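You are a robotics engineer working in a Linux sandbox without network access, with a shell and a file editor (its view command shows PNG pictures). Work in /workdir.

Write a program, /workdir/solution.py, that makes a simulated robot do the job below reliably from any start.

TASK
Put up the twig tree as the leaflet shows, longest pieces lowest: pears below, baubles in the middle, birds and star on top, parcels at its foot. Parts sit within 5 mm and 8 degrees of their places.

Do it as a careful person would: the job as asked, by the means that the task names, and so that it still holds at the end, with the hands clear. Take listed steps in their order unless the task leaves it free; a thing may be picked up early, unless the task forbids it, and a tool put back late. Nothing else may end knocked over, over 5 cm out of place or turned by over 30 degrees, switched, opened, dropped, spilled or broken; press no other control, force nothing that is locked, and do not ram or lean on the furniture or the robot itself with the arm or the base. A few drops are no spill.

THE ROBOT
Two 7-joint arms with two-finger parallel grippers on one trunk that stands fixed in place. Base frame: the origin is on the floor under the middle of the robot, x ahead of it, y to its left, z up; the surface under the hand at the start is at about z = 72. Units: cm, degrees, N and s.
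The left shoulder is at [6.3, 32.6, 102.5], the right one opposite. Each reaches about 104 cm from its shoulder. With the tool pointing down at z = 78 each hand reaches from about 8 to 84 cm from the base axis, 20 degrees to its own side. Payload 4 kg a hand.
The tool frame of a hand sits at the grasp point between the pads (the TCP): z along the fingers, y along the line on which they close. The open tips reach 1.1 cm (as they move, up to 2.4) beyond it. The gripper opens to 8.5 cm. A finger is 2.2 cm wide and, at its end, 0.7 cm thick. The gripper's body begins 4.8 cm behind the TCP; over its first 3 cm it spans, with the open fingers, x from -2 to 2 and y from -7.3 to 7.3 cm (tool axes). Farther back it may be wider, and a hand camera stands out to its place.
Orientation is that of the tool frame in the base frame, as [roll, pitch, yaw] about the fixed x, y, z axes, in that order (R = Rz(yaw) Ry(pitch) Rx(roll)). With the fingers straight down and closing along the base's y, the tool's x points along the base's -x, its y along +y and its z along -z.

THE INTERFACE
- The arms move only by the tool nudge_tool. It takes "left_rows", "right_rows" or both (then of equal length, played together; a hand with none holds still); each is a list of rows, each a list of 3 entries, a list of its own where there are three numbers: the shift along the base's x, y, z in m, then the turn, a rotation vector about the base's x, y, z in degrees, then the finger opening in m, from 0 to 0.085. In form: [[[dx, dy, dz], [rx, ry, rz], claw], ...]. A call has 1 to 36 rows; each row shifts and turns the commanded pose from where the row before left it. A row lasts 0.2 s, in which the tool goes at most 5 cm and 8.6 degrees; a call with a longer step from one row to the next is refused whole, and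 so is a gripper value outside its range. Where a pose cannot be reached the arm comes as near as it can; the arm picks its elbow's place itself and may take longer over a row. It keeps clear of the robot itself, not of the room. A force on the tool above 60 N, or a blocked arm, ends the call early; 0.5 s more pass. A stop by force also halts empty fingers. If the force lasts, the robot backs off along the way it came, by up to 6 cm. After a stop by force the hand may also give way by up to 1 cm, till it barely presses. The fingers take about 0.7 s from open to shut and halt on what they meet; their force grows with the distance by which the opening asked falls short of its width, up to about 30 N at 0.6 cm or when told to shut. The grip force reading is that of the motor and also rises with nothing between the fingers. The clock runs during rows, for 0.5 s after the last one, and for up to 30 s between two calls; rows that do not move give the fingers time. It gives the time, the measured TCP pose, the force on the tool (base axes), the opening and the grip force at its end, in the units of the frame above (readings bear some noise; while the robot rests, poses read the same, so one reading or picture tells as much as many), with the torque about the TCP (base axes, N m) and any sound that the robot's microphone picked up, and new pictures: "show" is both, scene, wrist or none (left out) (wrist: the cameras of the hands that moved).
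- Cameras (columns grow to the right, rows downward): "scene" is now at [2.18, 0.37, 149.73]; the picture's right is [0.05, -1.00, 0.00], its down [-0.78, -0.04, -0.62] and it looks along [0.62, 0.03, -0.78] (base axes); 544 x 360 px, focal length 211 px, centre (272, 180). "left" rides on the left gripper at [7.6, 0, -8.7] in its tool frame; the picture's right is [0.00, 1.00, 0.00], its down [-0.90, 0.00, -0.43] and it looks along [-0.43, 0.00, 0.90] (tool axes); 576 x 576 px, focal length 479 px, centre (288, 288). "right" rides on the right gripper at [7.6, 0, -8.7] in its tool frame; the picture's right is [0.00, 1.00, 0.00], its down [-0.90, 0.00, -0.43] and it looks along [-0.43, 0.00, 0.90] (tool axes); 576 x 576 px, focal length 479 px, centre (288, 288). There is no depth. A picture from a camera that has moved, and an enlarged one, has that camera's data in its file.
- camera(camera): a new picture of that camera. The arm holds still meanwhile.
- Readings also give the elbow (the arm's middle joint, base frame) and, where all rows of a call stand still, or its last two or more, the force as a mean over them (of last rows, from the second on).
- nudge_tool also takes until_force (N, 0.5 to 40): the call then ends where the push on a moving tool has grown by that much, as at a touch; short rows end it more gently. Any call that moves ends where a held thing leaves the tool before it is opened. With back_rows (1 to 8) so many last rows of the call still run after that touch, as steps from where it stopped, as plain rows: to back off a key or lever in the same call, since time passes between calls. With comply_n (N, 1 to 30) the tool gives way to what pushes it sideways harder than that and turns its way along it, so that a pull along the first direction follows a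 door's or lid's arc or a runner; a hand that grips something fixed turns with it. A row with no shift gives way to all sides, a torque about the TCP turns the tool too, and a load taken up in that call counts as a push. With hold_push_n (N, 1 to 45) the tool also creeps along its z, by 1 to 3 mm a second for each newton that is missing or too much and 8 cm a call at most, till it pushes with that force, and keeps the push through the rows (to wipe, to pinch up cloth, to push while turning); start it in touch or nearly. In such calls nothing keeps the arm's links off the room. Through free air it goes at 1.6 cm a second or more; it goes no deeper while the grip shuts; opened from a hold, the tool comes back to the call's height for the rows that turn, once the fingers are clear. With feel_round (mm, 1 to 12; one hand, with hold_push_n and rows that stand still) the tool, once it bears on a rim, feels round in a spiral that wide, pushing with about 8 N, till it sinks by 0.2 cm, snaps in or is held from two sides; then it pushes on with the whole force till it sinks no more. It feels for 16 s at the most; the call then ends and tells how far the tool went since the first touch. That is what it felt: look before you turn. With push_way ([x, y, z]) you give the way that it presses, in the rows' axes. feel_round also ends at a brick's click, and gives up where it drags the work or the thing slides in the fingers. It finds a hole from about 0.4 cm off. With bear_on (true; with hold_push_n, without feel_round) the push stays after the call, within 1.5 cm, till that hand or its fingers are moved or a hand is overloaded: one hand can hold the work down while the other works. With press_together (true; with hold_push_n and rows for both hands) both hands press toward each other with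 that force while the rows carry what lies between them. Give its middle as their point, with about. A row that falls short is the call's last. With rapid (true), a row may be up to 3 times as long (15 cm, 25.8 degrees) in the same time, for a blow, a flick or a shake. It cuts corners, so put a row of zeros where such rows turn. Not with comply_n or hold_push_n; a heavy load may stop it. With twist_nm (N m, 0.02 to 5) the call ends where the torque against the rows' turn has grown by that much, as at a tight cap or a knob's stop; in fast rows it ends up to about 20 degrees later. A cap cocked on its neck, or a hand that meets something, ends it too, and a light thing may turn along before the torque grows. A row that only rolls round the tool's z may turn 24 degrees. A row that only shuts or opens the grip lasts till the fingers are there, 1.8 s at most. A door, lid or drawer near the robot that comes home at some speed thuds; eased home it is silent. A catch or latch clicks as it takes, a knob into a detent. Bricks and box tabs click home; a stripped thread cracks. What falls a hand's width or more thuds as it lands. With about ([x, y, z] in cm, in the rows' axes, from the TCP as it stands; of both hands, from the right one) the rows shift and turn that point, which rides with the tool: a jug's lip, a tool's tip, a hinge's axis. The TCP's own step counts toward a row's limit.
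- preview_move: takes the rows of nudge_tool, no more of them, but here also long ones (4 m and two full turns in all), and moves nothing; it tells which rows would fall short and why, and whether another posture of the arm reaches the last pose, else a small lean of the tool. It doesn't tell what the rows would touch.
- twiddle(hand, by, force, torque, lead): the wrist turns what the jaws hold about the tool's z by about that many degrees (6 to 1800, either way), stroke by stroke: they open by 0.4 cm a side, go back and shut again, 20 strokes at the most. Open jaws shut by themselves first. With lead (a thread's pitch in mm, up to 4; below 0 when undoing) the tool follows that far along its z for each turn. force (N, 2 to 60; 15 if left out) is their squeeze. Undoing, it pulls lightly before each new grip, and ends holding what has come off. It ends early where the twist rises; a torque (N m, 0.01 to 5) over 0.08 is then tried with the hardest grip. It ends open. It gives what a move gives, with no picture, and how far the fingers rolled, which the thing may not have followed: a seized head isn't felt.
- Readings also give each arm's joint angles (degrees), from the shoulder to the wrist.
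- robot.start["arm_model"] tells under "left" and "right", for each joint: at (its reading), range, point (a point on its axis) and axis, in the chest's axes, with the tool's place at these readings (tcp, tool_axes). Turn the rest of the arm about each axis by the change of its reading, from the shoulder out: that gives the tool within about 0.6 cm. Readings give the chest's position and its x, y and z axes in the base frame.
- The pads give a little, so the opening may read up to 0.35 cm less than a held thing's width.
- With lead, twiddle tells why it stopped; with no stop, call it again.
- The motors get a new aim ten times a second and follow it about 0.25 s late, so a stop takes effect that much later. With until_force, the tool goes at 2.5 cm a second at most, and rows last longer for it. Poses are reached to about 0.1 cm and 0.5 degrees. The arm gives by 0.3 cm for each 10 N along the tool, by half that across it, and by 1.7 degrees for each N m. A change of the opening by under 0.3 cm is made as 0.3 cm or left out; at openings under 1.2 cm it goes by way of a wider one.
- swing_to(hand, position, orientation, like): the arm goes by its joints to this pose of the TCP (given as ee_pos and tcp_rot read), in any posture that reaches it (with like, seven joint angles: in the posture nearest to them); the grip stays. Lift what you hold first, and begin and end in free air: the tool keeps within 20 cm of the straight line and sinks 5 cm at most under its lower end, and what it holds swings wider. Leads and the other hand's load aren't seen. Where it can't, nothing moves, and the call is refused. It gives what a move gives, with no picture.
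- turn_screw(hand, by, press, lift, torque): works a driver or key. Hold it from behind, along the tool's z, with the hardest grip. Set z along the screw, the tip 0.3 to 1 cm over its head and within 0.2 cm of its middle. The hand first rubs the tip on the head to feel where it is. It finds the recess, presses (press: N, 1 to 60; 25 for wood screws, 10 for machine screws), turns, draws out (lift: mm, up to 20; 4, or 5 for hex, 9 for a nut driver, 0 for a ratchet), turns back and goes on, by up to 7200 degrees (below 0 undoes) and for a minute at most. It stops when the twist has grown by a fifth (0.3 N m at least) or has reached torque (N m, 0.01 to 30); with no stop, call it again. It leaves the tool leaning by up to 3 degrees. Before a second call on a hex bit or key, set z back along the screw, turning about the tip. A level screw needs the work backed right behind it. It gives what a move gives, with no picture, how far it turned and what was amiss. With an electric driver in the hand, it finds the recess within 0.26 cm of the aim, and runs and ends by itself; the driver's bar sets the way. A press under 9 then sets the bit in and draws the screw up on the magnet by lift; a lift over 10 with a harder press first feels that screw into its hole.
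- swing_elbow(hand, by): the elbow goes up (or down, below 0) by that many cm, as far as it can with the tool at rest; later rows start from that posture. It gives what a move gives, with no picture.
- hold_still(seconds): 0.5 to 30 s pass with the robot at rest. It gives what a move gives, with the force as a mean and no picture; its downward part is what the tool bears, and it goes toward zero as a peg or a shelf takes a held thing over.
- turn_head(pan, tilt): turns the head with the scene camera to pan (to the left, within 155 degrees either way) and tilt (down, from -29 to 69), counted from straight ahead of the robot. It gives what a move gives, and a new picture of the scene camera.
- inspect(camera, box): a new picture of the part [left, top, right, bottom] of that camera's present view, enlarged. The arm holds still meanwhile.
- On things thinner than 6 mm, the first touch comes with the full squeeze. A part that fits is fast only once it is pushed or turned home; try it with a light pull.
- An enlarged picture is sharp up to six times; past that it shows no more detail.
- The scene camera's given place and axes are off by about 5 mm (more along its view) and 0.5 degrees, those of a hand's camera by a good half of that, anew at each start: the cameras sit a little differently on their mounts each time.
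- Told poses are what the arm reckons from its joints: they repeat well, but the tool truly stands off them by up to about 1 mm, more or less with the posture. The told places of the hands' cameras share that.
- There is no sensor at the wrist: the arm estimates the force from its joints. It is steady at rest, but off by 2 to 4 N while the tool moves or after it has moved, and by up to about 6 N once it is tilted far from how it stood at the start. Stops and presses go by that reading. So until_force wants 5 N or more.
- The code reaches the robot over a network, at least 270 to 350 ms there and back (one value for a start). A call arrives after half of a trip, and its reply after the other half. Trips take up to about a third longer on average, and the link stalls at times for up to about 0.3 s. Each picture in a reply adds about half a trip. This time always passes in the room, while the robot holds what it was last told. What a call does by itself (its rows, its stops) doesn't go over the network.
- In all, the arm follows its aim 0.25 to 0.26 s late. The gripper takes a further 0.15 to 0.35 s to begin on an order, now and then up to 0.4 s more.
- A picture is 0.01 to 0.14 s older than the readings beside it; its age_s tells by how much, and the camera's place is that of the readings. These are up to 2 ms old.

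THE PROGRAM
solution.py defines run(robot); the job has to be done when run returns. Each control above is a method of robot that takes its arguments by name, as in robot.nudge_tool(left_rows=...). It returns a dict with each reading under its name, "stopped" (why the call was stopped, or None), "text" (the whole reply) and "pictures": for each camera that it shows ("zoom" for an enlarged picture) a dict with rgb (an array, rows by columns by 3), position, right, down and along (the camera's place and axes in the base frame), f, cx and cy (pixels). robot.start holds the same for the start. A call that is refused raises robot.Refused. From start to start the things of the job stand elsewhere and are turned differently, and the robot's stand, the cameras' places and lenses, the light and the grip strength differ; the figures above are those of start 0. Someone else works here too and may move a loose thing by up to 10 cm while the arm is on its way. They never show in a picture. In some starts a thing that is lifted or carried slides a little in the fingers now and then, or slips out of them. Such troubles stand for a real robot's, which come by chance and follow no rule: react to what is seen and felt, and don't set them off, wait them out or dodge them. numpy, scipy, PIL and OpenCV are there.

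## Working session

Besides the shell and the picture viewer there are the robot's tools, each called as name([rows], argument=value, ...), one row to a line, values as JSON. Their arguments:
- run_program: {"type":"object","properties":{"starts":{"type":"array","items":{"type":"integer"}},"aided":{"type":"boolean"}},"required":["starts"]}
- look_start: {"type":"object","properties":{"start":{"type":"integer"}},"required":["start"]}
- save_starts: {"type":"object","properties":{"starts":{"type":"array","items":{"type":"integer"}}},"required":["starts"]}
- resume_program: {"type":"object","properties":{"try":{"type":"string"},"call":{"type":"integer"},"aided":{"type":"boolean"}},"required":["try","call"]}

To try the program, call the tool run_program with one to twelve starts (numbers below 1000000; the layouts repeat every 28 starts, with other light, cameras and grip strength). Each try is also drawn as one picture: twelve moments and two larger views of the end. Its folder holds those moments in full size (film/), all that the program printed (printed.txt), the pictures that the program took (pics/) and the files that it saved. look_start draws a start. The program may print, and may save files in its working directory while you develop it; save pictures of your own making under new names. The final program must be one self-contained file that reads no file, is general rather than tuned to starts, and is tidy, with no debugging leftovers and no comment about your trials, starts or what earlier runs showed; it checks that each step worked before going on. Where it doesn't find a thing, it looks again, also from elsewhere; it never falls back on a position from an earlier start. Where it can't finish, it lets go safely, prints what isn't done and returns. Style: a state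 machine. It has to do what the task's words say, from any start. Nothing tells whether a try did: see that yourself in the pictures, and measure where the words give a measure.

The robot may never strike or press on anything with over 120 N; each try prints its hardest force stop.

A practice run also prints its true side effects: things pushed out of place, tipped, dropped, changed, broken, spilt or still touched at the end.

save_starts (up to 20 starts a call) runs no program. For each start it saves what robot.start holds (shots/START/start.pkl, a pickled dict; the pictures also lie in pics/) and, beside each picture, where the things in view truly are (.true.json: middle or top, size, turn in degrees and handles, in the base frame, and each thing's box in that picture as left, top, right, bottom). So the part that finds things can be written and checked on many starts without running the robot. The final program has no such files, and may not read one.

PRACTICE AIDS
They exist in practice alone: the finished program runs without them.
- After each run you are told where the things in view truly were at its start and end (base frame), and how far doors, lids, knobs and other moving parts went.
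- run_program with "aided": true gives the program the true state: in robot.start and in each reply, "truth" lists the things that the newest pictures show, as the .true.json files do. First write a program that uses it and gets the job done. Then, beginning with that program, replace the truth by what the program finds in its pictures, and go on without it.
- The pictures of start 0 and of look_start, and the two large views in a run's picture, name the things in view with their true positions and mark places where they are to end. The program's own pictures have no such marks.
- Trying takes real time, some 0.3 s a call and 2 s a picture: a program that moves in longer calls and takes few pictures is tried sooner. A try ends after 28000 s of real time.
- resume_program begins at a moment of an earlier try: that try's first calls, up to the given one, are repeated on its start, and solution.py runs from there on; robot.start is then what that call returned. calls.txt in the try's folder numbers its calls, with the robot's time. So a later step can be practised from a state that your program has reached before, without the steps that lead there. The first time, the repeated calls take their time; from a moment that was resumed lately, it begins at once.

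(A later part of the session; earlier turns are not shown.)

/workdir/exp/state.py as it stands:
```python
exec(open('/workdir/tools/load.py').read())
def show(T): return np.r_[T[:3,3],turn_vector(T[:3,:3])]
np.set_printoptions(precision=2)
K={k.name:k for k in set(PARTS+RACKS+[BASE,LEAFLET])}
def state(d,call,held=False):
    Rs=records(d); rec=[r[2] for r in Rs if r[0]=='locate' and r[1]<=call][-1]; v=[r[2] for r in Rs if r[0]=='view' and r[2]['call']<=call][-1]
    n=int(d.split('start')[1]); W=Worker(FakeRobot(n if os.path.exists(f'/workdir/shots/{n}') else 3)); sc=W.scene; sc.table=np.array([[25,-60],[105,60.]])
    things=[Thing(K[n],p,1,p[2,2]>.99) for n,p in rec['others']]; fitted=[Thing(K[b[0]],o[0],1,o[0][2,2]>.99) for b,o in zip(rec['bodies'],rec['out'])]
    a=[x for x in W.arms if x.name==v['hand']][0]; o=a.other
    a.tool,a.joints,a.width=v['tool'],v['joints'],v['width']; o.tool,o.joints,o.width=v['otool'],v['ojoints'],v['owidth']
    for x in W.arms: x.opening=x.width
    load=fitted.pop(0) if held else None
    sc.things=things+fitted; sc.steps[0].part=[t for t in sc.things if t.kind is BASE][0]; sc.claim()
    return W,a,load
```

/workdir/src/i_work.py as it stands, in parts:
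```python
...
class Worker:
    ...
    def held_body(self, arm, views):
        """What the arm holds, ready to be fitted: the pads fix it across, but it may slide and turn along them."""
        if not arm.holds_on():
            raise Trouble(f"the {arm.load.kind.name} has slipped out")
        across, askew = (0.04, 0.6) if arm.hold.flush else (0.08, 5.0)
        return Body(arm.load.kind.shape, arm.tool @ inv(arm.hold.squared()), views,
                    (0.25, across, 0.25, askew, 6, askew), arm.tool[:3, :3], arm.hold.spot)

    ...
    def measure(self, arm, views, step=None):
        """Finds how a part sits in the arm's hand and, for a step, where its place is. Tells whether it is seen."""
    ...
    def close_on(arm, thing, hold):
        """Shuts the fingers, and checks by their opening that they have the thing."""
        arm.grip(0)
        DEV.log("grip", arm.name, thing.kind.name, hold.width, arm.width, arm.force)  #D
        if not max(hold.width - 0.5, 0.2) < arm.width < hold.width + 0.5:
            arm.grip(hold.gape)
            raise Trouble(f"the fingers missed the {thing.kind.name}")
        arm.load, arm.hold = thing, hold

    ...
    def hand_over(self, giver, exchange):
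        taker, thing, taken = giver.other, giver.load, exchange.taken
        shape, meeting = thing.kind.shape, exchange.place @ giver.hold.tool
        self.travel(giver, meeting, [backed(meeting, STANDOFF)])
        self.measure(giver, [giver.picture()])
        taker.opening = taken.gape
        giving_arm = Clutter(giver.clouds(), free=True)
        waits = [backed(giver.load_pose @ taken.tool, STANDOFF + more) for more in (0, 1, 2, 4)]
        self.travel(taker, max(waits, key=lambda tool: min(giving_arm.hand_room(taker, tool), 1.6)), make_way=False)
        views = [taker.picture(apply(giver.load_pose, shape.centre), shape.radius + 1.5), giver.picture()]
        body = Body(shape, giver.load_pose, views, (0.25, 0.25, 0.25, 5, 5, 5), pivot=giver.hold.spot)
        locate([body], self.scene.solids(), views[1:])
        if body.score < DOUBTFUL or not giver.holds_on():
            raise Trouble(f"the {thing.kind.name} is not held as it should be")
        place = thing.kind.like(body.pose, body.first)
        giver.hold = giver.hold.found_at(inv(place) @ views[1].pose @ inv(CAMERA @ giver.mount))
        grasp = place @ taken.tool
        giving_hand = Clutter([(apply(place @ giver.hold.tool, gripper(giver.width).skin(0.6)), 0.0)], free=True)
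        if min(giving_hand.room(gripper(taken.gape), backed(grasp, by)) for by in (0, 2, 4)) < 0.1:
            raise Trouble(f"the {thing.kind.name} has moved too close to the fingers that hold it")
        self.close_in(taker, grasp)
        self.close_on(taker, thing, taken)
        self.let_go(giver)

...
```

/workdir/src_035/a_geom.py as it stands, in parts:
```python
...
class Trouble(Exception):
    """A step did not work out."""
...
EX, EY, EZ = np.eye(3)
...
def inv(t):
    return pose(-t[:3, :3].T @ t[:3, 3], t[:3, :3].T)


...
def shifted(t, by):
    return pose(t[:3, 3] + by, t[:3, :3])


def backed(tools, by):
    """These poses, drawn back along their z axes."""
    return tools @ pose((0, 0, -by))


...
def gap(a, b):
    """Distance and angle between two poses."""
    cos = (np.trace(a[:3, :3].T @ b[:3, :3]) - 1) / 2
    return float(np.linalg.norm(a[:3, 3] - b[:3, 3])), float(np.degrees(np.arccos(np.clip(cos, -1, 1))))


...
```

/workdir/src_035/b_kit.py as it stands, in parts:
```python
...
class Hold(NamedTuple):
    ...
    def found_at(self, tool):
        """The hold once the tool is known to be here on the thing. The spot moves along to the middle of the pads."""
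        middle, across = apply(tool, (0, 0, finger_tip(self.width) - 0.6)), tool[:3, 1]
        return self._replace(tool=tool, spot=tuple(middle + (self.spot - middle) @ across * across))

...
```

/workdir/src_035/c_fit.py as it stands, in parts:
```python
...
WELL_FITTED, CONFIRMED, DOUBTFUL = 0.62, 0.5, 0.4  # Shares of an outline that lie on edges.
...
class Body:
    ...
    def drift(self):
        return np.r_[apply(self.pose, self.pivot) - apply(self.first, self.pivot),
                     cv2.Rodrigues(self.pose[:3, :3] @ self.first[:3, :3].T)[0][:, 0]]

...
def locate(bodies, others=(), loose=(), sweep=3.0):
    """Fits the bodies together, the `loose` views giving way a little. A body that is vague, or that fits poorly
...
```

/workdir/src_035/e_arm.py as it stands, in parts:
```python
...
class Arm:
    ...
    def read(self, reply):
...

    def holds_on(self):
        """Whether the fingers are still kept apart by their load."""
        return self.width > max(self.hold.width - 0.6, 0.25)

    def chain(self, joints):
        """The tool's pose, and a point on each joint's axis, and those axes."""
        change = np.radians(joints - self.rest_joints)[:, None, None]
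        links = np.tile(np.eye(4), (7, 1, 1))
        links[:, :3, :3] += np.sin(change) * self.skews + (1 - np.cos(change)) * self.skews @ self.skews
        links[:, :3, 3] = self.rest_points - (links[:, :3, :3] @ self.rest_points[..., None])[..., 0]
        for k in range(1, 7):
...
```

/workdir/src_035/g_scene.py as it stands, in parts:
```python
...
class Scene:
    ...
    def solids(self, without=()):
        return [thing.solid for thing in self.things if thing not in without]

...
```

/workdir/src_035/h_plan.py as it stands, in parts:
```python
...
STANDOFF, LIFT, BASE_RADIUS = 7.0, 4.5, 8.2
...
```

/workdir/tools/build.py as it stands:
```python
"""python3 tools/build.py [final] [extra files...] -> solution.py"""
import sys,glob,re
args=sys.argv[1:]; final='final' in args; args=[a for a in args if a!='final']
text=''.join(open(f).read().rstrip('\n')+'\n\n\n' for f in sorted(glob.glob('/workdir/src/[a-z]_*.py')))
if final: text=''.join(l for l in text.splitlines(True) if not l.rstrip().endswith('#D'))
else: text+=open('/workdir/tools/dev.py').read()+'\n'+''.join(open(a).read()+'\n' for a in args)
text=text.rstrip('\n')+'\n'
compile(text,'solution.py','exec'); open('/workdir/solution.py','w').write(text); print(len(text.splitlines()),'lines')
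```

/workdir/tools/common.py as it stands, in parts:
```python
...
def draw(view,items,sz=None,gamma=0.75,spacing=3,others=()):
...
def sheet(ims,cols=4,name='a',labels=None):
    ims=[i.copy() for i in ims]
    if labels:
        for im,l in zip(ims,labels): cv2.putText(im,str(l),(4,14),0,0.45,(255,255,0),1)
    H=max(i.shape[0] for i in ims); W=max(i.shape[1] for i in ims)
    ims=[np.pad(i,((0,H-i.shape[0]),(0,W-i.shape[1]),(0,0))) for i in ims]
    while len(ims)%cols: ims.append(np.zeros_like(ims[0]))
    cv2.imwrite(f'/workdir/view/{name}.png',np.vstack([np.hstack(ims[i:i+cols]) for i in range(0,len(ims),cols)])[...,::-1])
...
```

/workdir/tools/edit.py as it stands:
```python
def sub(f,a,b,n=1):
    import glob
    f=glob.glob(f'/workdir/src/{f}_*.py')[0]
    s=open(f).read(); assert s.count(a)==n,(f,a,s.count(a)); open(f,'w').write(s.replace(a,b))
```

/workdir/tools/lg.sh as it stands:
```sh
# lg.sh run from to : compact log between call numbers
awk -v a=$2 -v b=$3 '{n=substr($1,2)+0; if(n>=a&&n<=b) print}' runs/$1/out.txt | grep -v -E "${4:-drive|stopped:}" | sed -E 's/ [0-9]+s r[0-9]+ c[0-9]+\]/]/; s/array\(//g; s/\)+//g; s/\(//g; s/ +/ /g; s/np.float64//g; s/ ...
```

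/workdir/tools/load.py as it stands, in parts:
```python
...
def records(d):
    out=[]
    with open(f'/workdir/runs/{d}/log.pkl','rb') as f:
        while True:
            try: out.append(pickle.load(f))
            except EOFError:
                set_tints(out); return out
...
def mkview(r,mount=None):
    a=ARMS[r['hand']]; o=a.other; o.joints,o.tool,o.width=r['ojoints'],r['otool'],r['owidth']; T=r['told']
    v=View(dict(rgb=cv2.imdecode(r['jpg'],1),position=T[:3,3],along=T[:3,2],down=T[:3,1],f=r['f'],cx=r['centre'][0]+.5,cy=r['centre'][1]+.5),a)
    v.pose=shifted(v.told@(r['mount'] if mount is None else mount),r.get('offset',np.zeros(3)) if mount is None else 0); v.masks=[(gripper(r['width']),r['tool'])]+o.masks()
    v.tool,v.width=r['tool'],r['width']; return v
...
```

```bash
cd /workdir; cat > exp/s9.py <<'EOF'
exec(open('/workdir/exp/state.py').read())
R=[r[2] for r in records('036_start370') if r[0]=='view' and 313<=r[2]['call']<=330 and r[2]['hand']=='left']
for r in R: print(r['call'],r['width'],show(r['tool']))
R=R[:4]
sheet([draw(mkview(r),[],420,gamma=1.2) for r in R],4,labels=[str(r['call']) for r in R])
EOF
python3 exp/s9.py; sed -n 150,376p src/b_kit.py
```

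```text
315 2.81 [  65.73   20.11   81.67  106.89 -116.99   -0.52]
319 0.47 [  63.96   18.44   79.68  109.06 -117.98   -1.79]
323 0.47 [  63.16   29.72   87.09   90.38 -118.91   46.11]
325 0.47 [ 64.5   29.7   87.16 116.26 -84.44  30.28]
327 0.47 [ 65.82  22.06  90.52 131.75 -99.77   6.51]
    return gripper_shape(round(float(np.clip(width, 0, 8.5)), 1))


# ---------------------------------------------------------------------------
# The kinds of things, how each may be held, and the steps of the leaflet.
# ---------------------------------------------------------------------------

class Hold(NamedTuple):
    """The tool's pose in a thing's frame, the `spot` of the thing that lies between the pads, its width there,
    and the opening with which the fingers come and go. By a `firm` hold a part can be seated.
    A `flush` one is on flat faces, which the pads square up."""

    tool: np.ndarray
    spot: tuple
    width: float
    gape: float
    cost: float
    firm: bool
    flush: bool

    def seen_from(self, change):
        """The same hold in another frame."""
        return self._replace(tool=change @ self.tool, spot=tuple(apply(change, self.spot)))

    def found_at(self, tool):
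        """The hold once the tool is known to be here on the thing. The spot moves along to the middle of the pads."""
        middle, across = apply(tool, (0, 0, finger_tip(self.width) - 0.6)), tool[:3, 1]
        return self._replace(tool=tool, spot=tuple(middle + (self.spot - middle) @ across * across))

    def varied(self, rng):
        """A hold a little off this one. The closing pads will turn and push the thing into line."""
        tilt = pose(self.spot, turn(rng.normal(0, 7, 3))) @ pose(np.negative(self.spot))
        return self._replace(tool=tilt @ self.tool @ pose(rng.normal(0, (0.35, 0.15, 0.15))), firm=False, flush=False)

    def squared(self):
        """The tool's pose as the pads enforce it: the spot midway between them, and flat faces flat on them."""
        rot = self.tool[:3, :3]
        if self.flush:
            rot = turn(swing_between(rot[:, 1], np.round(rot[:, 1]))) @ rot
        return pose(self.spot - rot @ (apply(inv(self.tool), self.spot) * [1, 0, 1]), rot)


def lifted_clear(tools, width, gape, floor):
    """These tool poses, each slid along its pads till the hand stays above a floor."""
    points = np.unique(np.vstack([gripper(width).points, gripper(gape).points]), axis=0)
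    ups = tools[..., 2, :3]
    lack = floor - tools[..., 2, 3] - (ups @ points.T - 0.7 * (points[:, 2] < -0.5)).min(-1)
    slide = ups * [1, 0, 1] * (np.maximum(lack, 0) / np.maximum(1 - ups[..., 1] ** 2, 1e-3))[..., None]
    tools = tools.copy()
    tools[..., :3, 3] += (tools[..., :3, :3] @ slide[..., None])[..., 0]
    return tools


def cover(tools, spots, width):
    """How far inside the pads' outline these spots lie."""
    local = ((spots - tools[..., :3, 3])[..., None, :] @ tools[..., :3, :3])[..., 0, :]
    beyond = np.stack([np.abs(local[..., 0]) - 0.6, local[..., 2] + 0.5 - finger_tip(width)], -1)
    return 0.5 - np.linalg.norm(np.maximum(beyond, 0), axis=-1) - np.minimum(beyond.max(-1), 0)


def pinches(spot, axes, width, depth, cost=0.0, floor=-99.0, firm=True, flush=False):
    """Holds from all round that close along one of the axes, the tips `depth` past the spot but above the floor."""
    ways = [(axis, np.cross(axis, EZ if abs(axis[2]) < 0.9 else EY)) for axis in axes]
    tools = np.array([pose(spot, frame(turn(axis * swing) @ way, axis * flip))
                      for axis, way in ways for swing in range(0, 360, 15) for flip in (1, -1)])
    tools = tools @ pose((0, 0, depth - finger_tip(width)))
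    return [Hold(tool, tuple(spot), width, width + play, cost + extra, firm, flush)
            for play, extra in ((1.4, 0), (0.7, 1.2))
            for tool in lifted_clear(tools, width, width + play, floor) if cover(tool, spot, width) > 0.15]


def about(axis, start, step):
    """Closing axes that lie `step` degrees apart round an axis."""
    return [turn(unit(axis) * roll) @ start for roll in range(0, 180, step)]


def parcel_holds():
    by_the_sides = pinches((0, 0, 1.7), [EY], 2.4, 0.8, floor=0.9, flush=True)
    return by_the_sides + pinches((0, 0, 1.2), [EY, EZ], 2.4, 0.6, 2.0, firm=False)


def stem_holds(heights, width):
    """Holds on the round stem of a trunk piece or of the star, and on its peg."""
    holds = [pinches((0, 0, z), about(EZ, EX, 30), width, 0.65, 2.0, floor=0.25) for z in heights]
    holds += [pinches((0, 0, heights[-1]), about(EZ, EX, 30), width, 0.65, 2.0, firm=False)]
    return sum(holds, []) + pinches((0, 0, -1.27), [EX, EY], 1.0, 0.65, 0.8, firm=False)


def trunk_holds(height):
    return pinches((0, 0, height - 0.8), [EY], 1.92, 0.8, flush=True) + stem_holds(np.arange(0.6, height - 2.5), 1.84)


def star_holds():
    return pinches((0, 0, 4.4), [EY], 1.2, 2.0) + pinches((0, 0, 5.88), [EX], 4.18, 0.9, 1.0) + stem_holds([1.5], 1.2)


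def branch_holds(length):
    bends = twig_bends(length)
    holds = pinches((0, 0, 0.85), [EY], 1.3, 0.6, floor=0.28, flush=True)
    holds += pinches((0, 0, -1.3), [EX, EY], 0.6, 0.65, 0.7, firm=False)
    for a, b, cost in zip(bends, bends[1:], (1.5, 0.5, 1.0)):
        holds += pinches((a + b) / 2, about(b - a, EY, 15), 0.7, 0.65, cost, firm=False)
    return holds + pinches((length, 0, 3.3), about(EZ, EY, 30), 1.42, 0.5, 3.0, firm=False)


def ornament_holds(height, width, skews=(0,)):
    return sum((pinches((0, 0, height), [bearing(90 + skew, lean)], width, 0.7, abs(skew) / 20 + abs(lean) / 5)
                for skew in skews for lean in (0, -10, 10)), [])


def bird_holds():
    """By its flanks; and for one that lies on its side, from breast to back below the tail, or by the tail."""
    lengthwise = pinches((0, 0, 0.7), [bearing(skew) for skew in (0, -20, 20)], 2.1, 0.7, 2.5)
    lengthwise = [hold._replace(tool=shifted(hold.tool, -low * EZ)) for hold in lengthwise for low in (0.4, 0.7)]
    by_the_tail = pinches((-1.75, 0, 2.08), [bearing(0, 56)], 0.25, 0.5, 2.5, firm=False)
    by_the_tail = [hold._replace(tool=shifted(hold.tool, 0.6 * bearing(180, 34))) for hold in by_the_tail]
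    return ornament_holds(1.0, 2.1, (0, -25, 25)) + lengthwise + by_the_tail


class Kind:
    """A sort of thing. `anchor` is (point, paint, width) of a lump to find it by; `folds` is how often it
    repeats in a turn about z (0: it is round); a `flat` one always stands on the table."""

    def __init__(self, name, shape, anchor, holds=(), folds=1, flat=False):
        self.name, self.shape, self.folds, self.flat, self._holds = name, shape, folds, flat, holds
        self.anchor = (np.array(anchor[0], float),) + anchor[1:]
        self.twins = np.array([yawed(360 * k / (folds or 12)) for k in range(folds or 12)])
        probes, paints = [], []
        for points, paint in ((shape.solids[k], shape.paints[k]) for k in shape.firm if shape.paints[k] != PLAIN):
            skin = Shape([(points, paint)]).skin(0.4)
            spread = farthest(skin, int(np.clip(4 * np.linalg.norm(np.ptp(points, axis=0)), 2, 40)))
            probes += list(spread + 0.2 * unit((points.mean(0) - spread) / np.ptp(points, axis=0) ** 2))
            paints += [paint] * len(spread)
        self.probes, self.probe_paints = np.array(probes, np.float32), np.array(paints)

    def holds(self):
        """The holds in which the hand touches the thing with its pads alone; dearer where it only just does."""
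        def room(hold, play):
            return gripper(hold.width + play).heights(apply(inv(hold.tool), self.shape.skin(0.4))).min()

        return [hold._replace(cost=hold.cost + 1.5 * (room(hold, 0.5) < 0.09))
                for hold in self._holds if room(hold, 0.2) > 0.02]

    def firm_holds(self):
        return [hold for hold in self.holds if hold.firm]

    def rests(self):
        """Turns in which it lies steadily on the table, on the sides that let it lie lowest."""
        points, solids = self.shape.points, self.shape.solids
        middle = np.average([solid.mean(0) for solid in solids], 0, [ConvexHull(solid).volume for solid in solids])
        faces, downs = ConvexHull(points - middle).equations, [-EZ]
        for *down, height in faces[np.argsort(-faces[:, 3])]:
            steady = (faces[:, :3] @ down * -height + faces[:, 3]).max() < 1e-3
            if steady and (self.twins[:, :3, :3] @ down @ np.transpose(downs)).max() < 0.77:
                downs.append(down)
        return [pose(rot=turn(swing_between(down, -EZ))) for down in downs[1:5]]

    def apart(self, a, b):
        """How far two poses of this kind differ, in cm at the worst point."""
        probes = self.probes[::4]
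        return min(np.linalg.norm(apply(a @ twin, probes) - apply(b, probes), axis=1).max() for twin in self.twins)

    def like(self, place, model):
        """Of the poses that look the same as this one, that which is turned most like the model."""
        if not self.folds:
            return pose(place[:3, 3], frame(place[:3, 2], model[:3, 1]))
        return min(place @ self.twins, key=lambda twin: gap(twin, model)[1])


TRUNK_HEIGHTS = {"long": 6.4, "medium": 5.0, "short": 3.6}
BRANCH_LENGTHS = {"long": 7.9, "medium": 6.0, "short": 4.1}
BASE = Kind("base", base_shape(), ((0, 0, 4.5), WHITE, 3.5),
            pinches((0, 0, 4.5), about(EZ, EX, 15), 5.2, 1.2), flat=True)
RACKS = [Kind("trunk holder", rack_shape(13.5, 3), ((0, 0, 1.8), WOOD, 4), folds=2, flat=True),
         Kind("branch rack", rack_shape(11.5, 4), ((0, 0, 1.8), WOOD, 4), folds=2, flat=True)]
LEAFLET = Kind("leaflet", leaflet_shape(), ((1.6, -15, 4.6), GREEN, 2.5), flat=True)
PARCELS = [Kind(f"{name} parcel", parcel_shape(paint), ((0, 0, 1.2), paint, 2), parcel_holds(), 4)
           for name, paint in (("red", RED), ("white", WHITE), ("purple", PURPLE))]
TRUNKS = [Kind(f"{name} trunk piece", trunk_shape(height), ((0, 0, height - 0.9), BARK, 1.5), trunk_holds(height), 2)
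          for name, height in TRUNK_HEIGHTS.items()]
BRANCHES = [Kind(f"{name} branch", branch_shape(length), ((length, 0, 3.3), GOLD, 0.9), branch_holds(length))
            for name, length in BRANCH_LENGTHS.items()]
STAR = Kind("star", star_shape(), ((0, 0, 5.2), GOLD, 1.5), star_holds(), 2)
ORNAMENTS = [Kind("pear", pear_shape(), ((0, 0, 1.3), GOLD, 1.8), ornament_holds(1.0, 2.76), 0),
             Kind("bauble", bauble_shape(), ((0, 0, 1.1), BLUE, 1.8), ornament_holds(1.05, 2.6), 0),
             Kind("bird", bird_shape(), ((0, 0, 1.2), RED, 1.6), bird_holds())]
SMALL = PARCELS + ORNAMENTS  # These can stand on their foot, and their turn is hard to see from afar.


class Step:
    """A place for a part, `offset` from the part of its parent step; the joint is `depth` deep.
    Steps of the same stage may be taken in any order. `part` is the thing that sits there."""

    def __init__(self, stage, kind, parent=None, offset=None, depth=0.0):
        self.stage, self.kind, self.parent, self.offset, self.depth = stage, kind, parent, offset, depth
        self.part, self.sound = None, True

    @property
    def place(self):
        return levelled((self.parent.part.pose if self.parent.part else self.parent.place) @ self.offset)

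    @property
    def hover(self):
        return shifted(self.place, (self.depth + 0.6) * EZ)

    def takes(self, place):
        """Whether a part at this pose sits in its place. A round ornament whose middle is right is on its spike."""
        middle = pose(self.kind.shape.centre * EZ)
        off, askew = gap(self.kind.like(place, self.place) @ middle, self.place @ middle)
        return off < 0.42 and (askew < 6 or not self.kind.folds)


def leaflet_steps():
    """The base, the parcels, three levels of trunk and branches, the star, and then the ornaments."""
    trunk, offset = Step(1, BASE), pose((0, 0, 5.2))
    steps = [trunk] + [Step(2, kind, trunk, pose((x, y, 1.4)), 0.6) for kind, (x, y) in zip(PARCELS, RECESSES)]
    for level, (height, length) in enumerate(zip(TRUNK_HEIGHTS.values(), BRANCH_LENGTHS.values())):
        trunk, offset = Step(3 + 2 * level, TRUNKS[level], trunk, offset, 1.6), yawed(90, (0, 0, height))
        steps.append(trunk)
        for yaw in (0, 180):
            branch = Step(4 + 2 * level, BRANCHES[level], trunk, yawed(yaw) @ pose((2, 0, height)), 1.8)
            steps += [branch, Step(10 + level, ORNAMENTS[level], branch, pose((length, 0, 3.3)), 1.1)]
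    steps.append(Step(9, STAR, trunk, pose((0, 0, TRUNK_HEIGHTS["short"])), 1.6))
    return sorted(steps, key=lambda step: step.stage)
```

View /workdir/view/a.png

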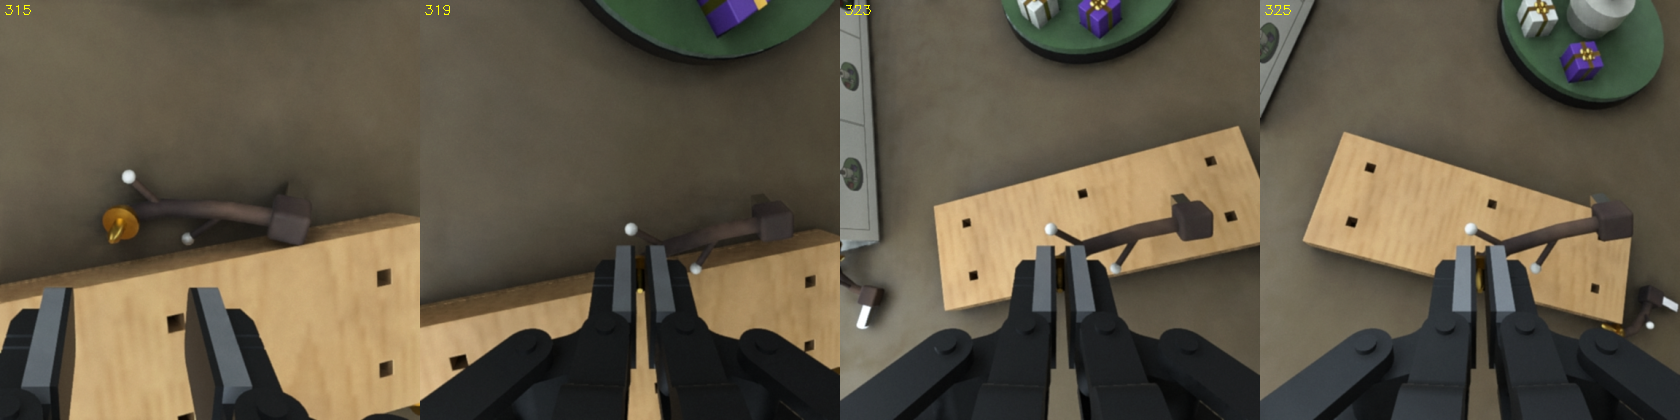

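```bash
cd /workdir; cat src/c_fit.py | sed -n 150,311p; grep -h "grip \(left\|right\)" runs/0[23]*/out.txt | sed 's/.*grip \(left\|right\) //; s/\[.*//' | awk '{w=$NF; h=$(NF-1); $NF="";$(NF-1)=""; k=$0" "h; n[k]++; if(!(k in lo)||w<lo[k])lo[k]=w; if(w>hi[k])hi[k]=w; if (w<h-0.2) low[k]=low[k]" "w} END{for(k in n)print k,"n",n[k],lo[k],hi[k],"|",substr(low[k],1,90)}' | sort
```

```text
    A fit leaves in `hits`, for each view, how well each point of the outline is confirmed."""

    def __init__(self, shape, place, views, slack=FREE, axes=np.eye(3), pivot=None):
        self.shape, self.pose, self.first, self.views = shape, place, place, list(views)
        self.pivot = shape.centre if pivot is None else np.asarray(pivot, float)
        self.sway = np.kron(np.eye(2), axes) * np.r_[slack[:3], np.radians(slack[3:])]
        self.prior = np.linalg.inv(self.sway @ self.sway.T)
        self.hits = {}

    @property
    def seen(self):
        return sum(map(len, self.hits.values()))

    @property
    def score(self):
        """The share of the outline that is confirmed."""
        return float(sum(hits.sum() for hits in self.hits.values()) / max(self.seen, 1))

    @property
    def evidence(self):
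        return (self.score - 0.35) * self.seen - 2 * np.log1p(self.drift() @ self.prior @ self.drift())

    def drift(self):
        return np.r_[apply(self.pose, self.pivot) - apply(self.first, self.pivot),
                     cv2.Rodrigues(self.pose[:3, :3] @ self.first[:3, :3].T)[0][:, 0]]

    def move(self, step):
        rot, centre = cv2.Rodrigues(step[3:].copy())[0], apply(self.pose, self.pivot)
        self.pose = pose(centre + step[:3] - rot @ centre, rot) @ self.pose

    def outline(self, view, count, others):
        scale = view.scale(apply(self.pose, self.shape.centre))
        return Outline(self.shape, self.pose, view, np.clip(scale * self.shape.radius * 7 / count, 2.0, 10.0), others)


def surroundings(body, bodies, others):
    return [(other.shape, other.pose) for other in bodies if other is not body] + list(others)


def fit(bodies, reaches=(0.5, 0.25, 0.12, 0.06), others=(), loose=(), count=120):
    """Moves the bodies till their outlines lie on the pictures' edges, searching `reaches` cm wide in turn.

    `loose` lists (views, slack): groups of views whose camera may shift and turn by so much, together.
    Returns the correction found for each group.
    """
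    size = 6 * (len(bodies) + len(loose))
    group = {id(view): k for k, (members, _) in enumerate(loose) for view in members}
    corrections = [np.eye(4) for _ in loose]
    for reach in reaches:
        sights = []
        for b, body in enumerate(bodies):
            for view in body.views:
                scale = view.scale(apply(body.pose, body.shape.centre))
                outline = body.outline(view, count, surroundings(body, bodies, others))
                if len(outline.points) > 3:
                    pixels = view.project(apply(body.pose, outline.points))
                    width = max(reach * scale, 2.5)
                    offsets, strengths = find_edges(view, pixels, outline.normals, width)
                    found = (pixels * outline.normals).sum(1)[:, None] + offsets
                    sights.append((b, view, outline, found, strengths, width, scale))
        for narrowing in (0.8, 0.55, 0.4, 0.3):
            normal, pull = np.zeros((size, size)), np.zeros(size)
            for b, view, outline, found, strengths, width, scale in sights:
                body, rot = bodies[b], view.pose[:3, :3]
                world = apply(body.pose, outline.points)
                local = view.local(world)
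                flat = local[:, :2] / local[:, 2:]
                misses = found - ((view.centre + view.f * flat) * outline.normals).sum(1)[:, None]
                trust = strengths / (1 + (misses / (width * narrowing)) ** 2) ** 2
                pick = np.arange(len(world)), trust.argmax(1)
                weight = trust[pick] / (width * 0.6) ** 2
                slope = np.column_stack([outline.normals, -(flat * outline.normals).sum(1)]) * view.f / local[:, 2:]
                rows = np.zeros((len(world), size))
                rows[:, 6 * b:6 * b + 3] = slope @ rot.T
                rows[:, 6 * b + 3:6 * b + 6] = np.cross(world - apply(body.pose, body.pivot), slope @ rot.T)
                if id(view) in group:
                    c = 6 * (len(bodies) + group[id(view)])
                    rows[:, c:c + 6] = -np.hstack([slope, np.cross(local, slope)])
                normal += rows.T @ (rows * weight[:, None])
                pull += rows.T @ (weight * misses[pick])
            priors = [(body.prior, body.drift()) for body in bodies]
            priors += [(np.diag(np.r_[slack[:3], np.radians(slack[3:])] ** -2.0),
                        np.r_[t[:3, 3], cv2.Rodrigues(t[:3, :3])[0][:, 0]])
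                       for (_, slack), t in zip(loose, corrections)]
            for k, (prior, drift) in enumerate(priors):
                normal[6 * k:6 * k + 6, 6 * k:6 * k + 6] += prior
                pull[6 * k:6 * k + 6] -= prior @ drift
            steps = np.linalg.solve(normal, pull).reshape(-1, 6)
            for body, step in zip(bodies, steps):
                body.move(step)
            for k, step in enumerate(steps[len(bodies):]):
                change = pose(step[:3], cv2.Rodrigues(step[3:].copy())[0])
                corrections[k] = corrections[k] @ change
                for view in loose[k][0]:
                    view.pose = view.pose @ change
    for b, body in enumerate(bodies):
        body.hits = {}
        for _, view, outline, found, strengths, width, scale in (sight for sight in sights if sight[0] == b):
            misses = found - (view.project(apply(body.pose, outline.points)) * outline.normals).sum(1)[:, None]
            body.hits[view] = (strengths * (np.abs(misses) < max(1.2, 0.035 * scale))).max(1)
    return corrections


def scan(body, views, others, sweep):
    """Steps, up to `sweep` times the body's slack, that bring its outline near edges which run the same way.
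    The best three that differ are returned."""
    def agreement(steps, tolerance):
        rots, total = Rotation.from_rotvec(steps[:, 3:]).as_matrix(), np.zeros(len(steps))
        for view, arms, bins in sights:
            window = (2 * int(np.clip(tolerance * view.scale(centre) / 2, 1, 8)) + 1,) * 2
            near = np.array([cv2.blur(cv2.dilate(layer, np.ones(window)), window) for layer in view.ridges])
            pixels = view.project(arms @ rots.transpose(0, 2, 1) + (centre + steps[:, :3])[:, None]) / 2 + 0.5
            columns, rows = np.clip(pixels, 0, view.size // 2 - 1).astype(int).transpose(2, 0, 1)
            total += near[bins, rows, columns].sum(1)
        return total

    centre, sights, rng = apply(body.pose, body.pivot), [], np.random.default_rng(0)
    for view in views:
        outline = body.outline(view, 80, others)
        bins = np.round(np.arctan2(outline.normals[:, 1], outline.normals[:, 0]) / np.pi * 8).astype(int) % 8
        sights.append((view, apply(body.pose, outline.points) - centre, bins))
    steps = np.zeros((1, 6))
    for share, tolerance in ((0.6, 0.16), (0.2, 0.11), (0.07, 0.07)):
        tried = steps[:, None] + rng.normal(size=(len(steps), 2400 // len(steps), 6)) @ body.sway.T * sweep * share
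        tried = tried.reshape(-1, 6)
        tried, steps = tried[np.argsort(-agreement(tried, tolerance))], []
        while len(tried) and len(steps) < 16:
            steps.append(tried[0])
            tried = tried[np.linalg.norm((tried - tried[0]) * np.repeat([1, 0.6 * body.shape.radius], 3), axis=1) > 0.2]
        steps = np.array(steps)
    return steps[:3]


def locate(bodies, others=(), loose=(), sweep=3.0):
    """Fits the bodies together, the `loose` views giving way a little. A body that is vague, or that fits poorly
    in some view, is scanned for and fitted again from the likely places."""
    def attempt(reaches):
        fit(bodies, reaches, others, [([view], VIEW_SLACK) for view in loose])
        evidence = sum(body.evidence for body in bodies)
        return evidence, [(body.pose, body.hits) for body in bodies], [view.pose for view in loose]

    def restore(state):
        for body, (place, hits) in zip(bodies, state[1]):
            body.pose, body.hits = place, hits
        for view, place in zip(loose, state[2]):
            view.pose = place

    first = 0, [(body.pose, {}) for body in bodies], [view.pose for view in loose]
    best = attempt((0.3, 0.15, 0.08, 0.05))
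    for start in (first, None):
        for body in bodies:
            restore(best)
            poorest = min((hits.mean() for hits in body.hits.values() if len(hits) > 15), default=1)
            if poorest > WELL_FITTED and not (body.shape.vague and body.seen > GLIMPSE):
                continue
            begin = start or best
            restore(begin)
            for step in scan(body, body.views, surroundings(body, bodies, others), sweep / (1 if start else 2)):
                restore(begin)
                body.move(step)
                best = max(best, attempt((0.2, 0.1, 0.05)), key=lambda state: state[0])
    restore(best)
base   5.2 n 60 0.0 5.21 |  0.0 0.0
bauble   2.6 n 165 0.0 2.57 |  0.0 0.0 0.0
bird   2.1 n 165 0.0 2.13 |  0.0
long branch   0.6 n 3 0.64 1.27 | 
long branch   0.7 n 24 0.0 0.77 |  0.0
long branch   1.3 n 159 1.27 1.33 | 
long branch   1.42 n 3 1.39 1.4 | 
long trunk piece   1.0 n 4 1.04 1.05 | 
long trunk piece   1.84 n 4 1.89 1.93 | 
long trunk piece   1.92 n 75 1.9 1.94 | 
medium branch   0.6 n 4 0.63 1.4 | 
medium branch   0.7 n 110 0.0 0.92 |  0.0
medium branch   1.3 n 153 1.27 1.33 | 
medium branch   1.42 n 9 1.17 1.4 |  1.17
medium trunk piece   1.0 n 5 1.04 1.89 | 
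medium trunk piece   1.84 n 2 1.8 1.93 | 
medium trunk piece   1.92 n 79 1.9 1.96 | 
pear   2.76 n 163 0.0 3.16 |  0.0
purple parcel   2.4 n 79 2.39 2.42 | 
red parcel   2.4 n 82 0.0 2.42 |  0.0
short branch   0.6 n 80 0.0 1.4 |  0.0
short branch   0.7 n 108 0.76 0.89 | 
short branch   1.3 n 145 1.27 1.33 | 
short branch   1.42 n 1 1.36 1.36 | 
short trunk piece   1.92 n 72 1.9 1.94 | 
star   1.0 n 6 1.04 1.05 | 
star   1.2 n 61 1.1 1.68 | 
star   4.18 n 26 4.15 4.17 | 
white parcel   2.4 n 85 0.0 2.42 |  0.0 0.0 0.0 0.0
```

```bash
cd /workdir; grep -n "holds_on" src/*.py; python3 - <<'EOF'
exec(open('tools/edit.py').read())
sub('e','''    def holds_on(self):
        """Whether the fingers are still kept apart by their load."""
        return self.width > max(self.hold.width - 0.6, 0.25)
''','''    def holds_on(self):
        """Whether the shut fingers are kept apart by something."""
        return self.width > 0.12

    def check_hold(self):
        """Makes trouble if the load is gone, or has slid so that the fingers now have a thinner part of it."""
        if not self.holds_on() or self.width < self.hold.width - 0.6:
            self.hold = self.hold._replace(width=self.width, firm=False, flush=False)
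            raise Trouble(f"the {self.load.kind.name} has slipped")
''')
sub('i','''        if not arm.holds_on():
            raise Trouble(f"the {arm.load.kind.name} has slipped out")
        across''','''        arm.check_hold()
        across''')
sub('i','''        if body.score < DOUBTFUL or not giver.holds_on():
''','''        giver.check_hold()
        if body.score < DOUBTFUL:
''')
sub('i','''        if not max(hold.width - 0.5, 0.2) < arm.width < hold.width + 0.5:
''','''        if not arm.holds_on() or abs(arm.width - hold.width) > 0.5:
''')
sub('i','''        if not arm.holds_on():
            raise Trouble(f"the {thing.kind.name} has slipped out")
        thing.pose''','''        arm.check_hold()
        thing.pose''')
EOF
python3 tools/build.py; cat > exp/s10.py <<'EOF'
exec(open('/workdir/exp/state.py').read())
d='036_start370'
W,a,load=state(d,315,held=True); sc=W.scene
R={r[2]['call']:r[2] for r in records(d) if r[0]=='view'}
T=inv(load.pose)@backed(a.tool,-STANDOFF)
h=min(load.kind.holds,key=lambda h:sum(gap(h.tool,T)*np.array([10,1]))); print(h.width,show(h.tool),show(T))
a.load=load; a.hold=h.found_at(inv(load.pose)@shifted(R[319]['tool'],-LIFT*EZ))._replace(width=0.47,firm=False,flush=False)
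ims=[]
for c in (319,323,325):
    a.tool=R[c]['tool']; a.width=0.47; v=mkview(R[c]); v.hand=a
    before=a.hold
    b=W.held_body(a,[v]); locate([b],sc.solids()); print(c,b.score,b.seen,b.drift()[:3],np.degrees(b.drift()[3:]))
    ims.append(draw(v,[(load.kind.shape,b.pose)],500,gamma=1.2))
    print(W.measure(a,[v]),show(a.hold.tool))
sheet(ims,3)
EOF
python3 exp/s10.py
```

```text
src/e_arm.py:65:    def holds_on(self):
src/i_work.py:239:        if not arm.holds_on():
src/i_work.py:335:        if body.score < DOUBTFUL or not giver.holds_on():
src/i_work.py:467:        if not arm.holds_on():
src/j_job.py:209:            if arm.load and not arm.holds_on():
src/j_job.py:240:                    if arm.load and arm.holds_on():
2855 lines
1.42 [   6.     -0.52    5.23 -119.27  119.27   15.7 ] [   5.29   -0.83    5.1  -117.37  108.21   -4.99]
319 0.43249499797821045 96 [ 0.01 -0.12 -0.08] [ 14.2  -15.36  13.91]
True [   5.96   -0.34    5.47 -117.57  134.04    4.19]
323 0.8121556043624878 94 [ 0.02 -0.11 -0.17] [ 3.88 -0.4   2.36]
True [   6.04   -0.24    5.67  115.73 -135.16   -0.67]
325 0.7776575684547424 96 [ 0.   -0.04 -0.17] [-0.28  1.45 -0.21]
True [   5.96   -0.3     5.83  115.3  -136.49    0.96]
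```

View /workdir/view/a.png

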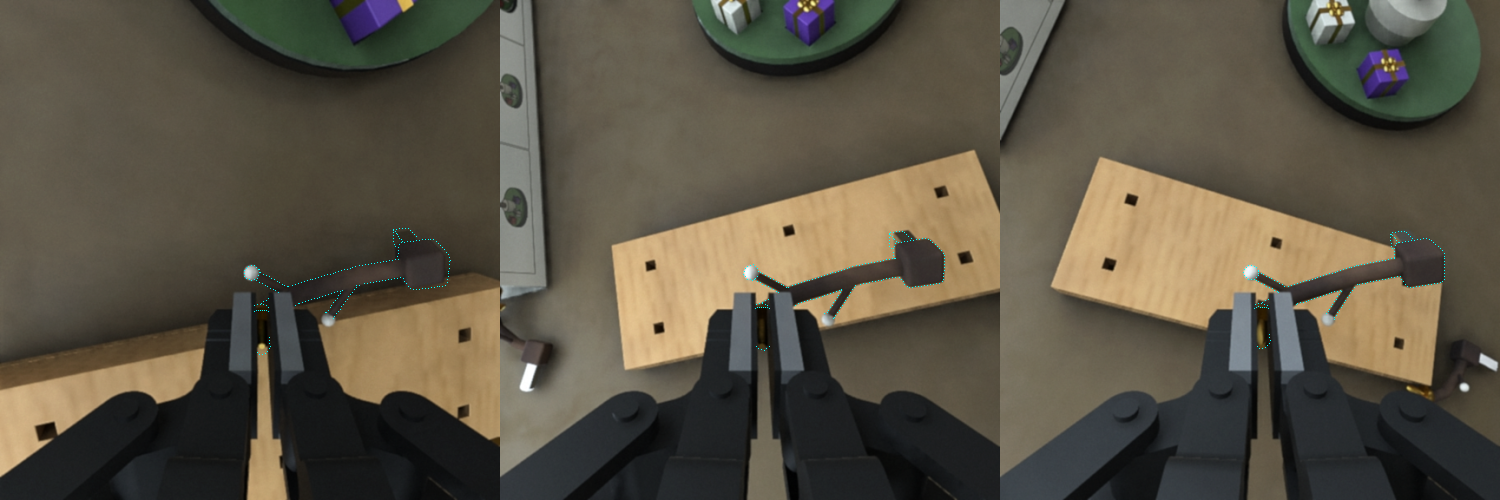

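```bash
cd /workdir; bash tools/lg.sh 036_start62 222 262 | cut -c1-200 | head -60; echo; bash tools/lg.sh 036_start398 232 325 'drive' | cut -c1-200 | head -90
```

```text
[222] grip right long branch 1.3 1.32 [0.9 -3.1 0.4]
[222] lift 1 3.0 [0. 0. 0.]
[223] == CARRY long branch
[223] == SEAT long branch
[225] loc 0.4s | long branch v91:0.60/54 [.01 .02 .06 0.1 -1.1 0.2] | long trunk piece v91:0.91/194 [-.01 -.04 .09 -0.1 -0.2 -0.2]
[229] loc 1.0s | long branch v92:0.54/55 v93:0.80/135 [-.04 .00 .03 0.5 1.0 0.1] | long trunk piece v92:0.87/178 v93:0.71/128 [-.03 .03 -.01 0.2 0.1 0.1] cam[-.03 -.03 .10 0.1 -0.0 0.1]
[229] hover [-0.06 -0.05 0.01 0.32 0.86 0.01]
[230] push None [0.04 -0.03 -0.03 -0.26 -0.02 -0.07] [0.8 -0.2 4.4]
[232] loc 0.6s | long branch v94:0.58/49 v95:0.73/105 [.01 .01 -.02 0.6 -0.1 0.1] | long trunk piece v94:0.85/144 v95:0.76/58 [-.01 .01 -.03 0.2 -0.1 0.1] cam[-.03 -.03 .05 0.0 -0.0 0.1]
[236] == VERIFY long branch
[236] loc 0.6s | long branch v96:0.71/116 v97:0.76/116 [.16 .00 .00 0.5 1.9 0.3] | long trunk piece v96:0.87/164 v97:0.65/97 [.06 .06 .02 0.4 0.6 -0.0] cam[-.03 -.05 .05 0.0 -0.0 0.0]
[236] SITS long branch [0.09 0. -0.01 0.44 1.78 0.29]
[236] == CHOOSE long branch
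[236] options [5.1]
[236] == PICK_UP long branch
[236] pick long branch [79.67 35.42 73.67] 5.1 left 1.3 2.7 [0.06 0.02 -1. ]
[239] !! TROUBLE the left arm finds no way 
[239] == RECOVER long branch
[240] == CHOOSE long branch
[240] options [6.6]
[240] == PICK_UP long branch
[240] pick long branch [79.67 35.42 73.67] 6.6 left 1.3 2.7 [0.06 0.02 -1. ]
[241] !! TROUBLE the left arm finds no way 
[241] == RECOVER long branch
[242] == CHOOSE long branch
[242] options [8.1]
[242] == PICK_UP long branch
[242] pick long branch [79.67 35.42 73.67] 8.1 left 1.3 2.7 [0.06 0.02 -1. ]
[243] !! TROUBLE the left arm finds no way 
[243] == RECOVER long branch
[244] == CHOOSE long branch
[244] options [9.6]
[244] == REARRANGE long branch
[244] == PICK_UP 
[244] pick long branch [79.67 35.42 73.67] 1.2 left 0.7 2.0999999999999996 [0.31 0.07 -0.95]
[246] loc 0.0s | long branch v98:0.66/123 [.08 .09 .03 -0.7 -0.2 -0.3]
[248] grip left long branch 0.7 0.77 [-1.1 2.4 7. ]
[248] lift 1 3.0 [0. 0. 0.]
[249] == CARRY 
[249] == PUT_DOWN 
[250] loc 0.3s | long branch v99:0.60/68 [.18 -.16 3.28 1.5 31.9 1.8]
[255] loc 0.3s | long branch v100:0.26/88 [.15 -.58 .08 -6.9 -3.0 5.6]
[255] !! TROUBLE the long branch is not where it was 
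[255] == RECOVER 
[256] == LOOK_AGAIN 

[234] == VERIFY medium trunk piece
[234] loc 0.1s | medium trunk piece v92:0.77/205 v93:0.84/241 [.01 -.00 .00 -0.4 -0.2 -0.0] | long trunk piece v92:0.86/51 v93:0.75/114 [.03 -.03 .01 -0.3 -0.3 0.1] cam[.00 .04 .06 -0.0 0.0 0.0]
[234] SITS medium trunk piece [-0. -0. -0.03 0.04 0.01 -0.54]
[234] == CHOOSE medium trunk piece
[234] options [3.9, inf, 4.1, inf]
[234] == PICK_UP medium branch
[234] pick medium branch [73.18 36.58 72.76] 3.9 left 0.7 2.0999999999999996 [0.15 -0.13 -0.98]
[236] loc 0.4s | medium branch v94:0.55/123 [-.13 .08 .06 1.7 1.1 -1.9]
[238] grip left medium branch 0.7 0.72 [2.5 1.3 0.8]
[238] lift 1 3.0 [0. 0. 0.]
[239] == CARRY medium branch
[239] == HAND_OVER medium branch
[241] stopped: left stopped in row 10 left hand: the held thing left the tool; the commanded pose is now the measured one [0.9 -0.2 -0.2]
[241] !! TROUBLE a move was stopped: stopped in row 10 left hand: the held thing left the tool; the commanded pose is now the measured one 
[241] == RECOVER medium branch
[243] == LOOK_AGAIN medium branch
[251] loc 0.1s | branch rack v96:0.93/273 v98:0.88/203 v95:0.92/259 v97:0.96/189 [-.01 -.03 .20 0.0 0.3 -0.1]
[251] loc 1.3s | medium branch v98:0.60/137 v96:0.74/118 v95:0.69/108 v97:0.73/97 [.02 -.06 -.05 0.2 -0.2 0.8]
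[251] found ['medium branch', 0.67, [56.83, 27.35, 75.19]] of 1
[251] == CHOOSE medium branch
[251] options [inf, 4.7, inf, 5.0]
[251] == PICK_UP medium branch
[251] pick medium branch [56.83 27.35 75.19] 4.7 left 0.7 2.0999999999999996 [-0.24 -0.08 -0.97]
[253] loc 0.0s | medium branch v99:0.80/111 [.02 .00 -.05 -0.2 -0.2 0.1]
[255] grip left medium branch 0.7 0.72 [1.8 -0.6 1.5]
[255] lift 1 3.0 [0. 0. 0.]
[256] == CARRY medium branch
[256] == HAND_OVER medium branch
[258] loc 0.2s | medium branch v100:0.79/70 [.08 -.16 .01 -13.3 -0.4 -3.5]
[261] loc 0.0s | medium branch v101:0.87/120 v102:0.77/69 [-.04 -.03 -.03 -0.7 0.2 -0.2] cam[-.03 .02 .03 -0.0 -0.0 0.0]
[261] !! TROUBLE the medium branch has moved too close to the fingers that hold it 
[261] == RECOVER medium branch
[263] == CHOOSE medium branch
[263] == CARRY medium branch
[263] == PUT_DOWN medium branch
[264] loc 0.0s | medium branch v103:0.80/68 [.01 .02 .01 0.3 0.0 0.1]
[266] stopped: left stopped in row 9 left hand: FORCE; the commanded pose now lies on the row's line, as far along as the tool got [1.1 -1.5 3.4]
[269] loc 0.0s | medium branch v104:0.66/110 [-.01 .13 .08 0.7 -0.3 -2.1]
[269] == CHOOSE medium branch
[269] options [inf, 4.1, inf, 4.2]
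[269] == PICK_UP medium branch
[269] pick medium branch [42.76 38.04 72.85] 4.1 left 0.7 2.0999999999999996 [-0.14 -0.22 -0.97]
[271] loc 0.0s | medium branch v105:0.68/112 [.05 .00 .00 -0.0 -0.1 0.0]
[273] grip left medium branch 0.7 0.72 [-0.4 -0.8 1. ]
[273] lift 1 3.0 [0. 0. 0.]
[274] == CARRY medium branch
[274] == HAND_OVER medium branch
[278] loc 0.2s | medium branch v106:0.83/69 [.00 -.11 -.00 -12.6 -0.2 -3.8]
[281] loc 0.1s | medium branch v107:0.88/120 v108:0.76/69 [-.00 -.03 .03 -0.6 0.0 -0.0] cam[.03 -.00 .02 0.0 0.0 0.0]
[281] !! TROUBLE the medium branch has moved too close to the fingers that hold it 
[281] == RECOVER medium branch
[283] == CHOOSE medium branch
[283] == CARRY medium branch
[283] == PUT_DOWN medium branch
[284] loc 0.0s | medium branch v109:0.82/69 [-.00 .01 .00 0.2 0.0 -0.0]
[289] loc 0.0s | medium branch v110:0.72/110 [-.02 .14 .03 0.6 -0.5 -2.0]
[289] == CHOOSE medium branch
[289] options [inf, 4.1, inf, 4.2]
[289] == PICK_UP medium branch
[289] pick medium branch [44.29 35.21 72.85] 4.1 left 0.7 2.0999999999999996 [0.12 -0.23 -0.97]
[291] loc 0.4s | medium branch v111:0.57/131 [-.11 -.00 -.06 -1.7 0.6 0.1]
[293] grip left medium branch 0.7 0.72 [3. -0.5 2.2]
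[293] lift 1 3.0 [0. 0. 0.]
[294] == CARRY medium branch
[294] == HAND_OVER medium branch
[298] loc 0.4s | medium branch v112:0.65/99 [-.02 .02 -.03 -2.3 -0.3 1.6]
[301] loc 0.7s | medium branch v113:0.80/120 v114:0.60/100 [.05 -.17 .10 -10.3 0.6 -5.7] cam[-.02 .05 .06 -0.0 -0.0 0.0]
[301] !! TROUBLE the medium branch has moved too close to the fingers that hold it 
[301] == RECOVER medium branch
[303] == CHOOSE medium branch
[303] == CARRY medium branch
[303] == PUT_DOWN medium branch
[304] loc 0.0s | medium branch v115:0.65/102 [-.03 .17 .04 -0.3 0.1 -1.6]
[306] stopped: left stopped in row 10 left hand: FORCE; the commanded pose now lies on the row's line, as far along as the tool got [-0.4 0.1 2.6]
[309] loc 0.2s | medium branch v116:0.68/124 [.07 .02 -.04 -0.2 -0.1 -0.2]
[309] == CHOOSE medium branch
[309] options [inf, 4.0, inf, 4.2]
[309] == PICK_UP medium branch
[309] pick medium branch [42.81 38.19 72.75] 4.0 left 0.7 2.0999999999999996 [-0.36 -0.22 -0.91]
[312] loc 0.0s | medium branch v117:0.71/113 [.15 .08 .01 0.7 -0.3 -1.5]
[314] grip left medium branch 0.7 0.72 [1.3 -1.3 0.4]
[314] lift 1 3.0 [0. 0. 0.]
[315] == CARRY medium branch
[315] == HAND_OVER medium branch
[317] loc 0.2s | medium branch v118:0.82/69 [.05 -.22 .01 -13.3 -0.3 -2.7]
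[322] loc 0.1s | medium branch v119:0.76/120 v120:0.77/69 [-.08 .02 -.00 -1.1 0.3 -1.6] cam[-.01 -.02 .03 0.0 -0.0 0.0]
[324] grip right medium branch 1.3 1.28 [-0.7 1.9 1.8]
```

```bash
cd /workdir; for d in runs/02[1-5]* runs/03[4-6]*; do grep -h "TROUBLE" $d/out.txt | sed 's/.*TROUBLE //; s/stopped in row [0-9]* (\(left\|right\) hand)://' | cut -c1-70 | sort | uniq -c | awk -v d=${d#runs/} '$1>=2{print d,$0}'; done; echo; grep -c "" /dev/null; grep -l "too close" runs/02[1-5]*/out.txt runs/03*/out.txt | wc -l;  grep -h "TROUBLE" runs/02[1-5]*/out.txt runs/03[4-6]*/out.txt | sed 's/.*TROUBLE //; s/stopped in row [0-9]* (\(left\|right\) hand)://' | cut -c1-60 | sort | uniq -c | sort -rn | head -40
```

```text
021_start50       2 a move was stopped:  the held thing left the tool; the commanded pose 
021_start51       2 the medium branch has moved too close to the fingers that hold it 
022_start60       2 the star is not where it was 
022_start61       2 the medium branch is not where it was 
022_start66       2 the medium branch is not where it was 
023_start71       3 the right arm fell short of its aim 
023_start75       2 a move was stopped:  the held thing left the tool; the commanded pose 
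024_start3       2 the bird is not where it was
025_start102       2 the fingers missed the short branch 
025_start109       4 the fingers missed the medium trunk piece 
034_start208       3 a move was stopped:  the held thing left the tool; the commanded pose 
034_start208       2 the short branch is not where it was 
034_start220       2 a move was stopped:  the held thing left the tool; the commanded pose 
034_start283       3 the short branch is not where it was 
035_start116       8 the right arm finds no way 
035_start116       2 the star is not where it was 
036_start370       2 the long branch is not where it was 
036_start398       3 the medium branch has moved too close to the fingers that hold it 
036_start62       3 the left arm finds no way 

0
8
     20 a move was stopped:  the held thing left the tool; the comma
     18 the medium branch is not where it was 
     15 the short branch is not where it was 
     10 the long branch is not where it was 
      8 the right arm finds no way 
      6 the star is not where it was 
      6 the medium branch has moved too close to the fingers that ho
      5 the white parcel is not where it was 
      5 the pear is not where it was 
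      5 the base is not where it was 
      4 the short branch has moved too close to the fingers that hol
      4 the fingers missed the white parcel 
      4 the fingers missed the short branch 
      4 the fingers missed the medium trunk piece 
      4 the bird is not where it was 
      3 the right arm fell short of its aim 
      3 the left arm finds no way 
      3 the fingers missed the bauble 
      3 the bauble is not where it was 
      2 the right elbow has swung the wrong way 
      2 the pear does not go in 
      2 the fingers missed the medium branch 
      2 the fingers missed the long branch 
      2 the fingers missed the base 
      2 the bird is not where it was
      1 the red parcel is not where it was 
      1 the medium branch has slipped out 
      1 the long branch has moved too close to the fingers that hold
      1 the long branch cannot be lined up 
      1 the left elbow has swung the wrong way 
      1 the fingers missed the red parcel 
      1 the fingers missed the pear 
      1 the fingers missed the bird 
      1 the bauble is not where it was
      1 a move was stopped:  the arm was blocked (hand on something 
```

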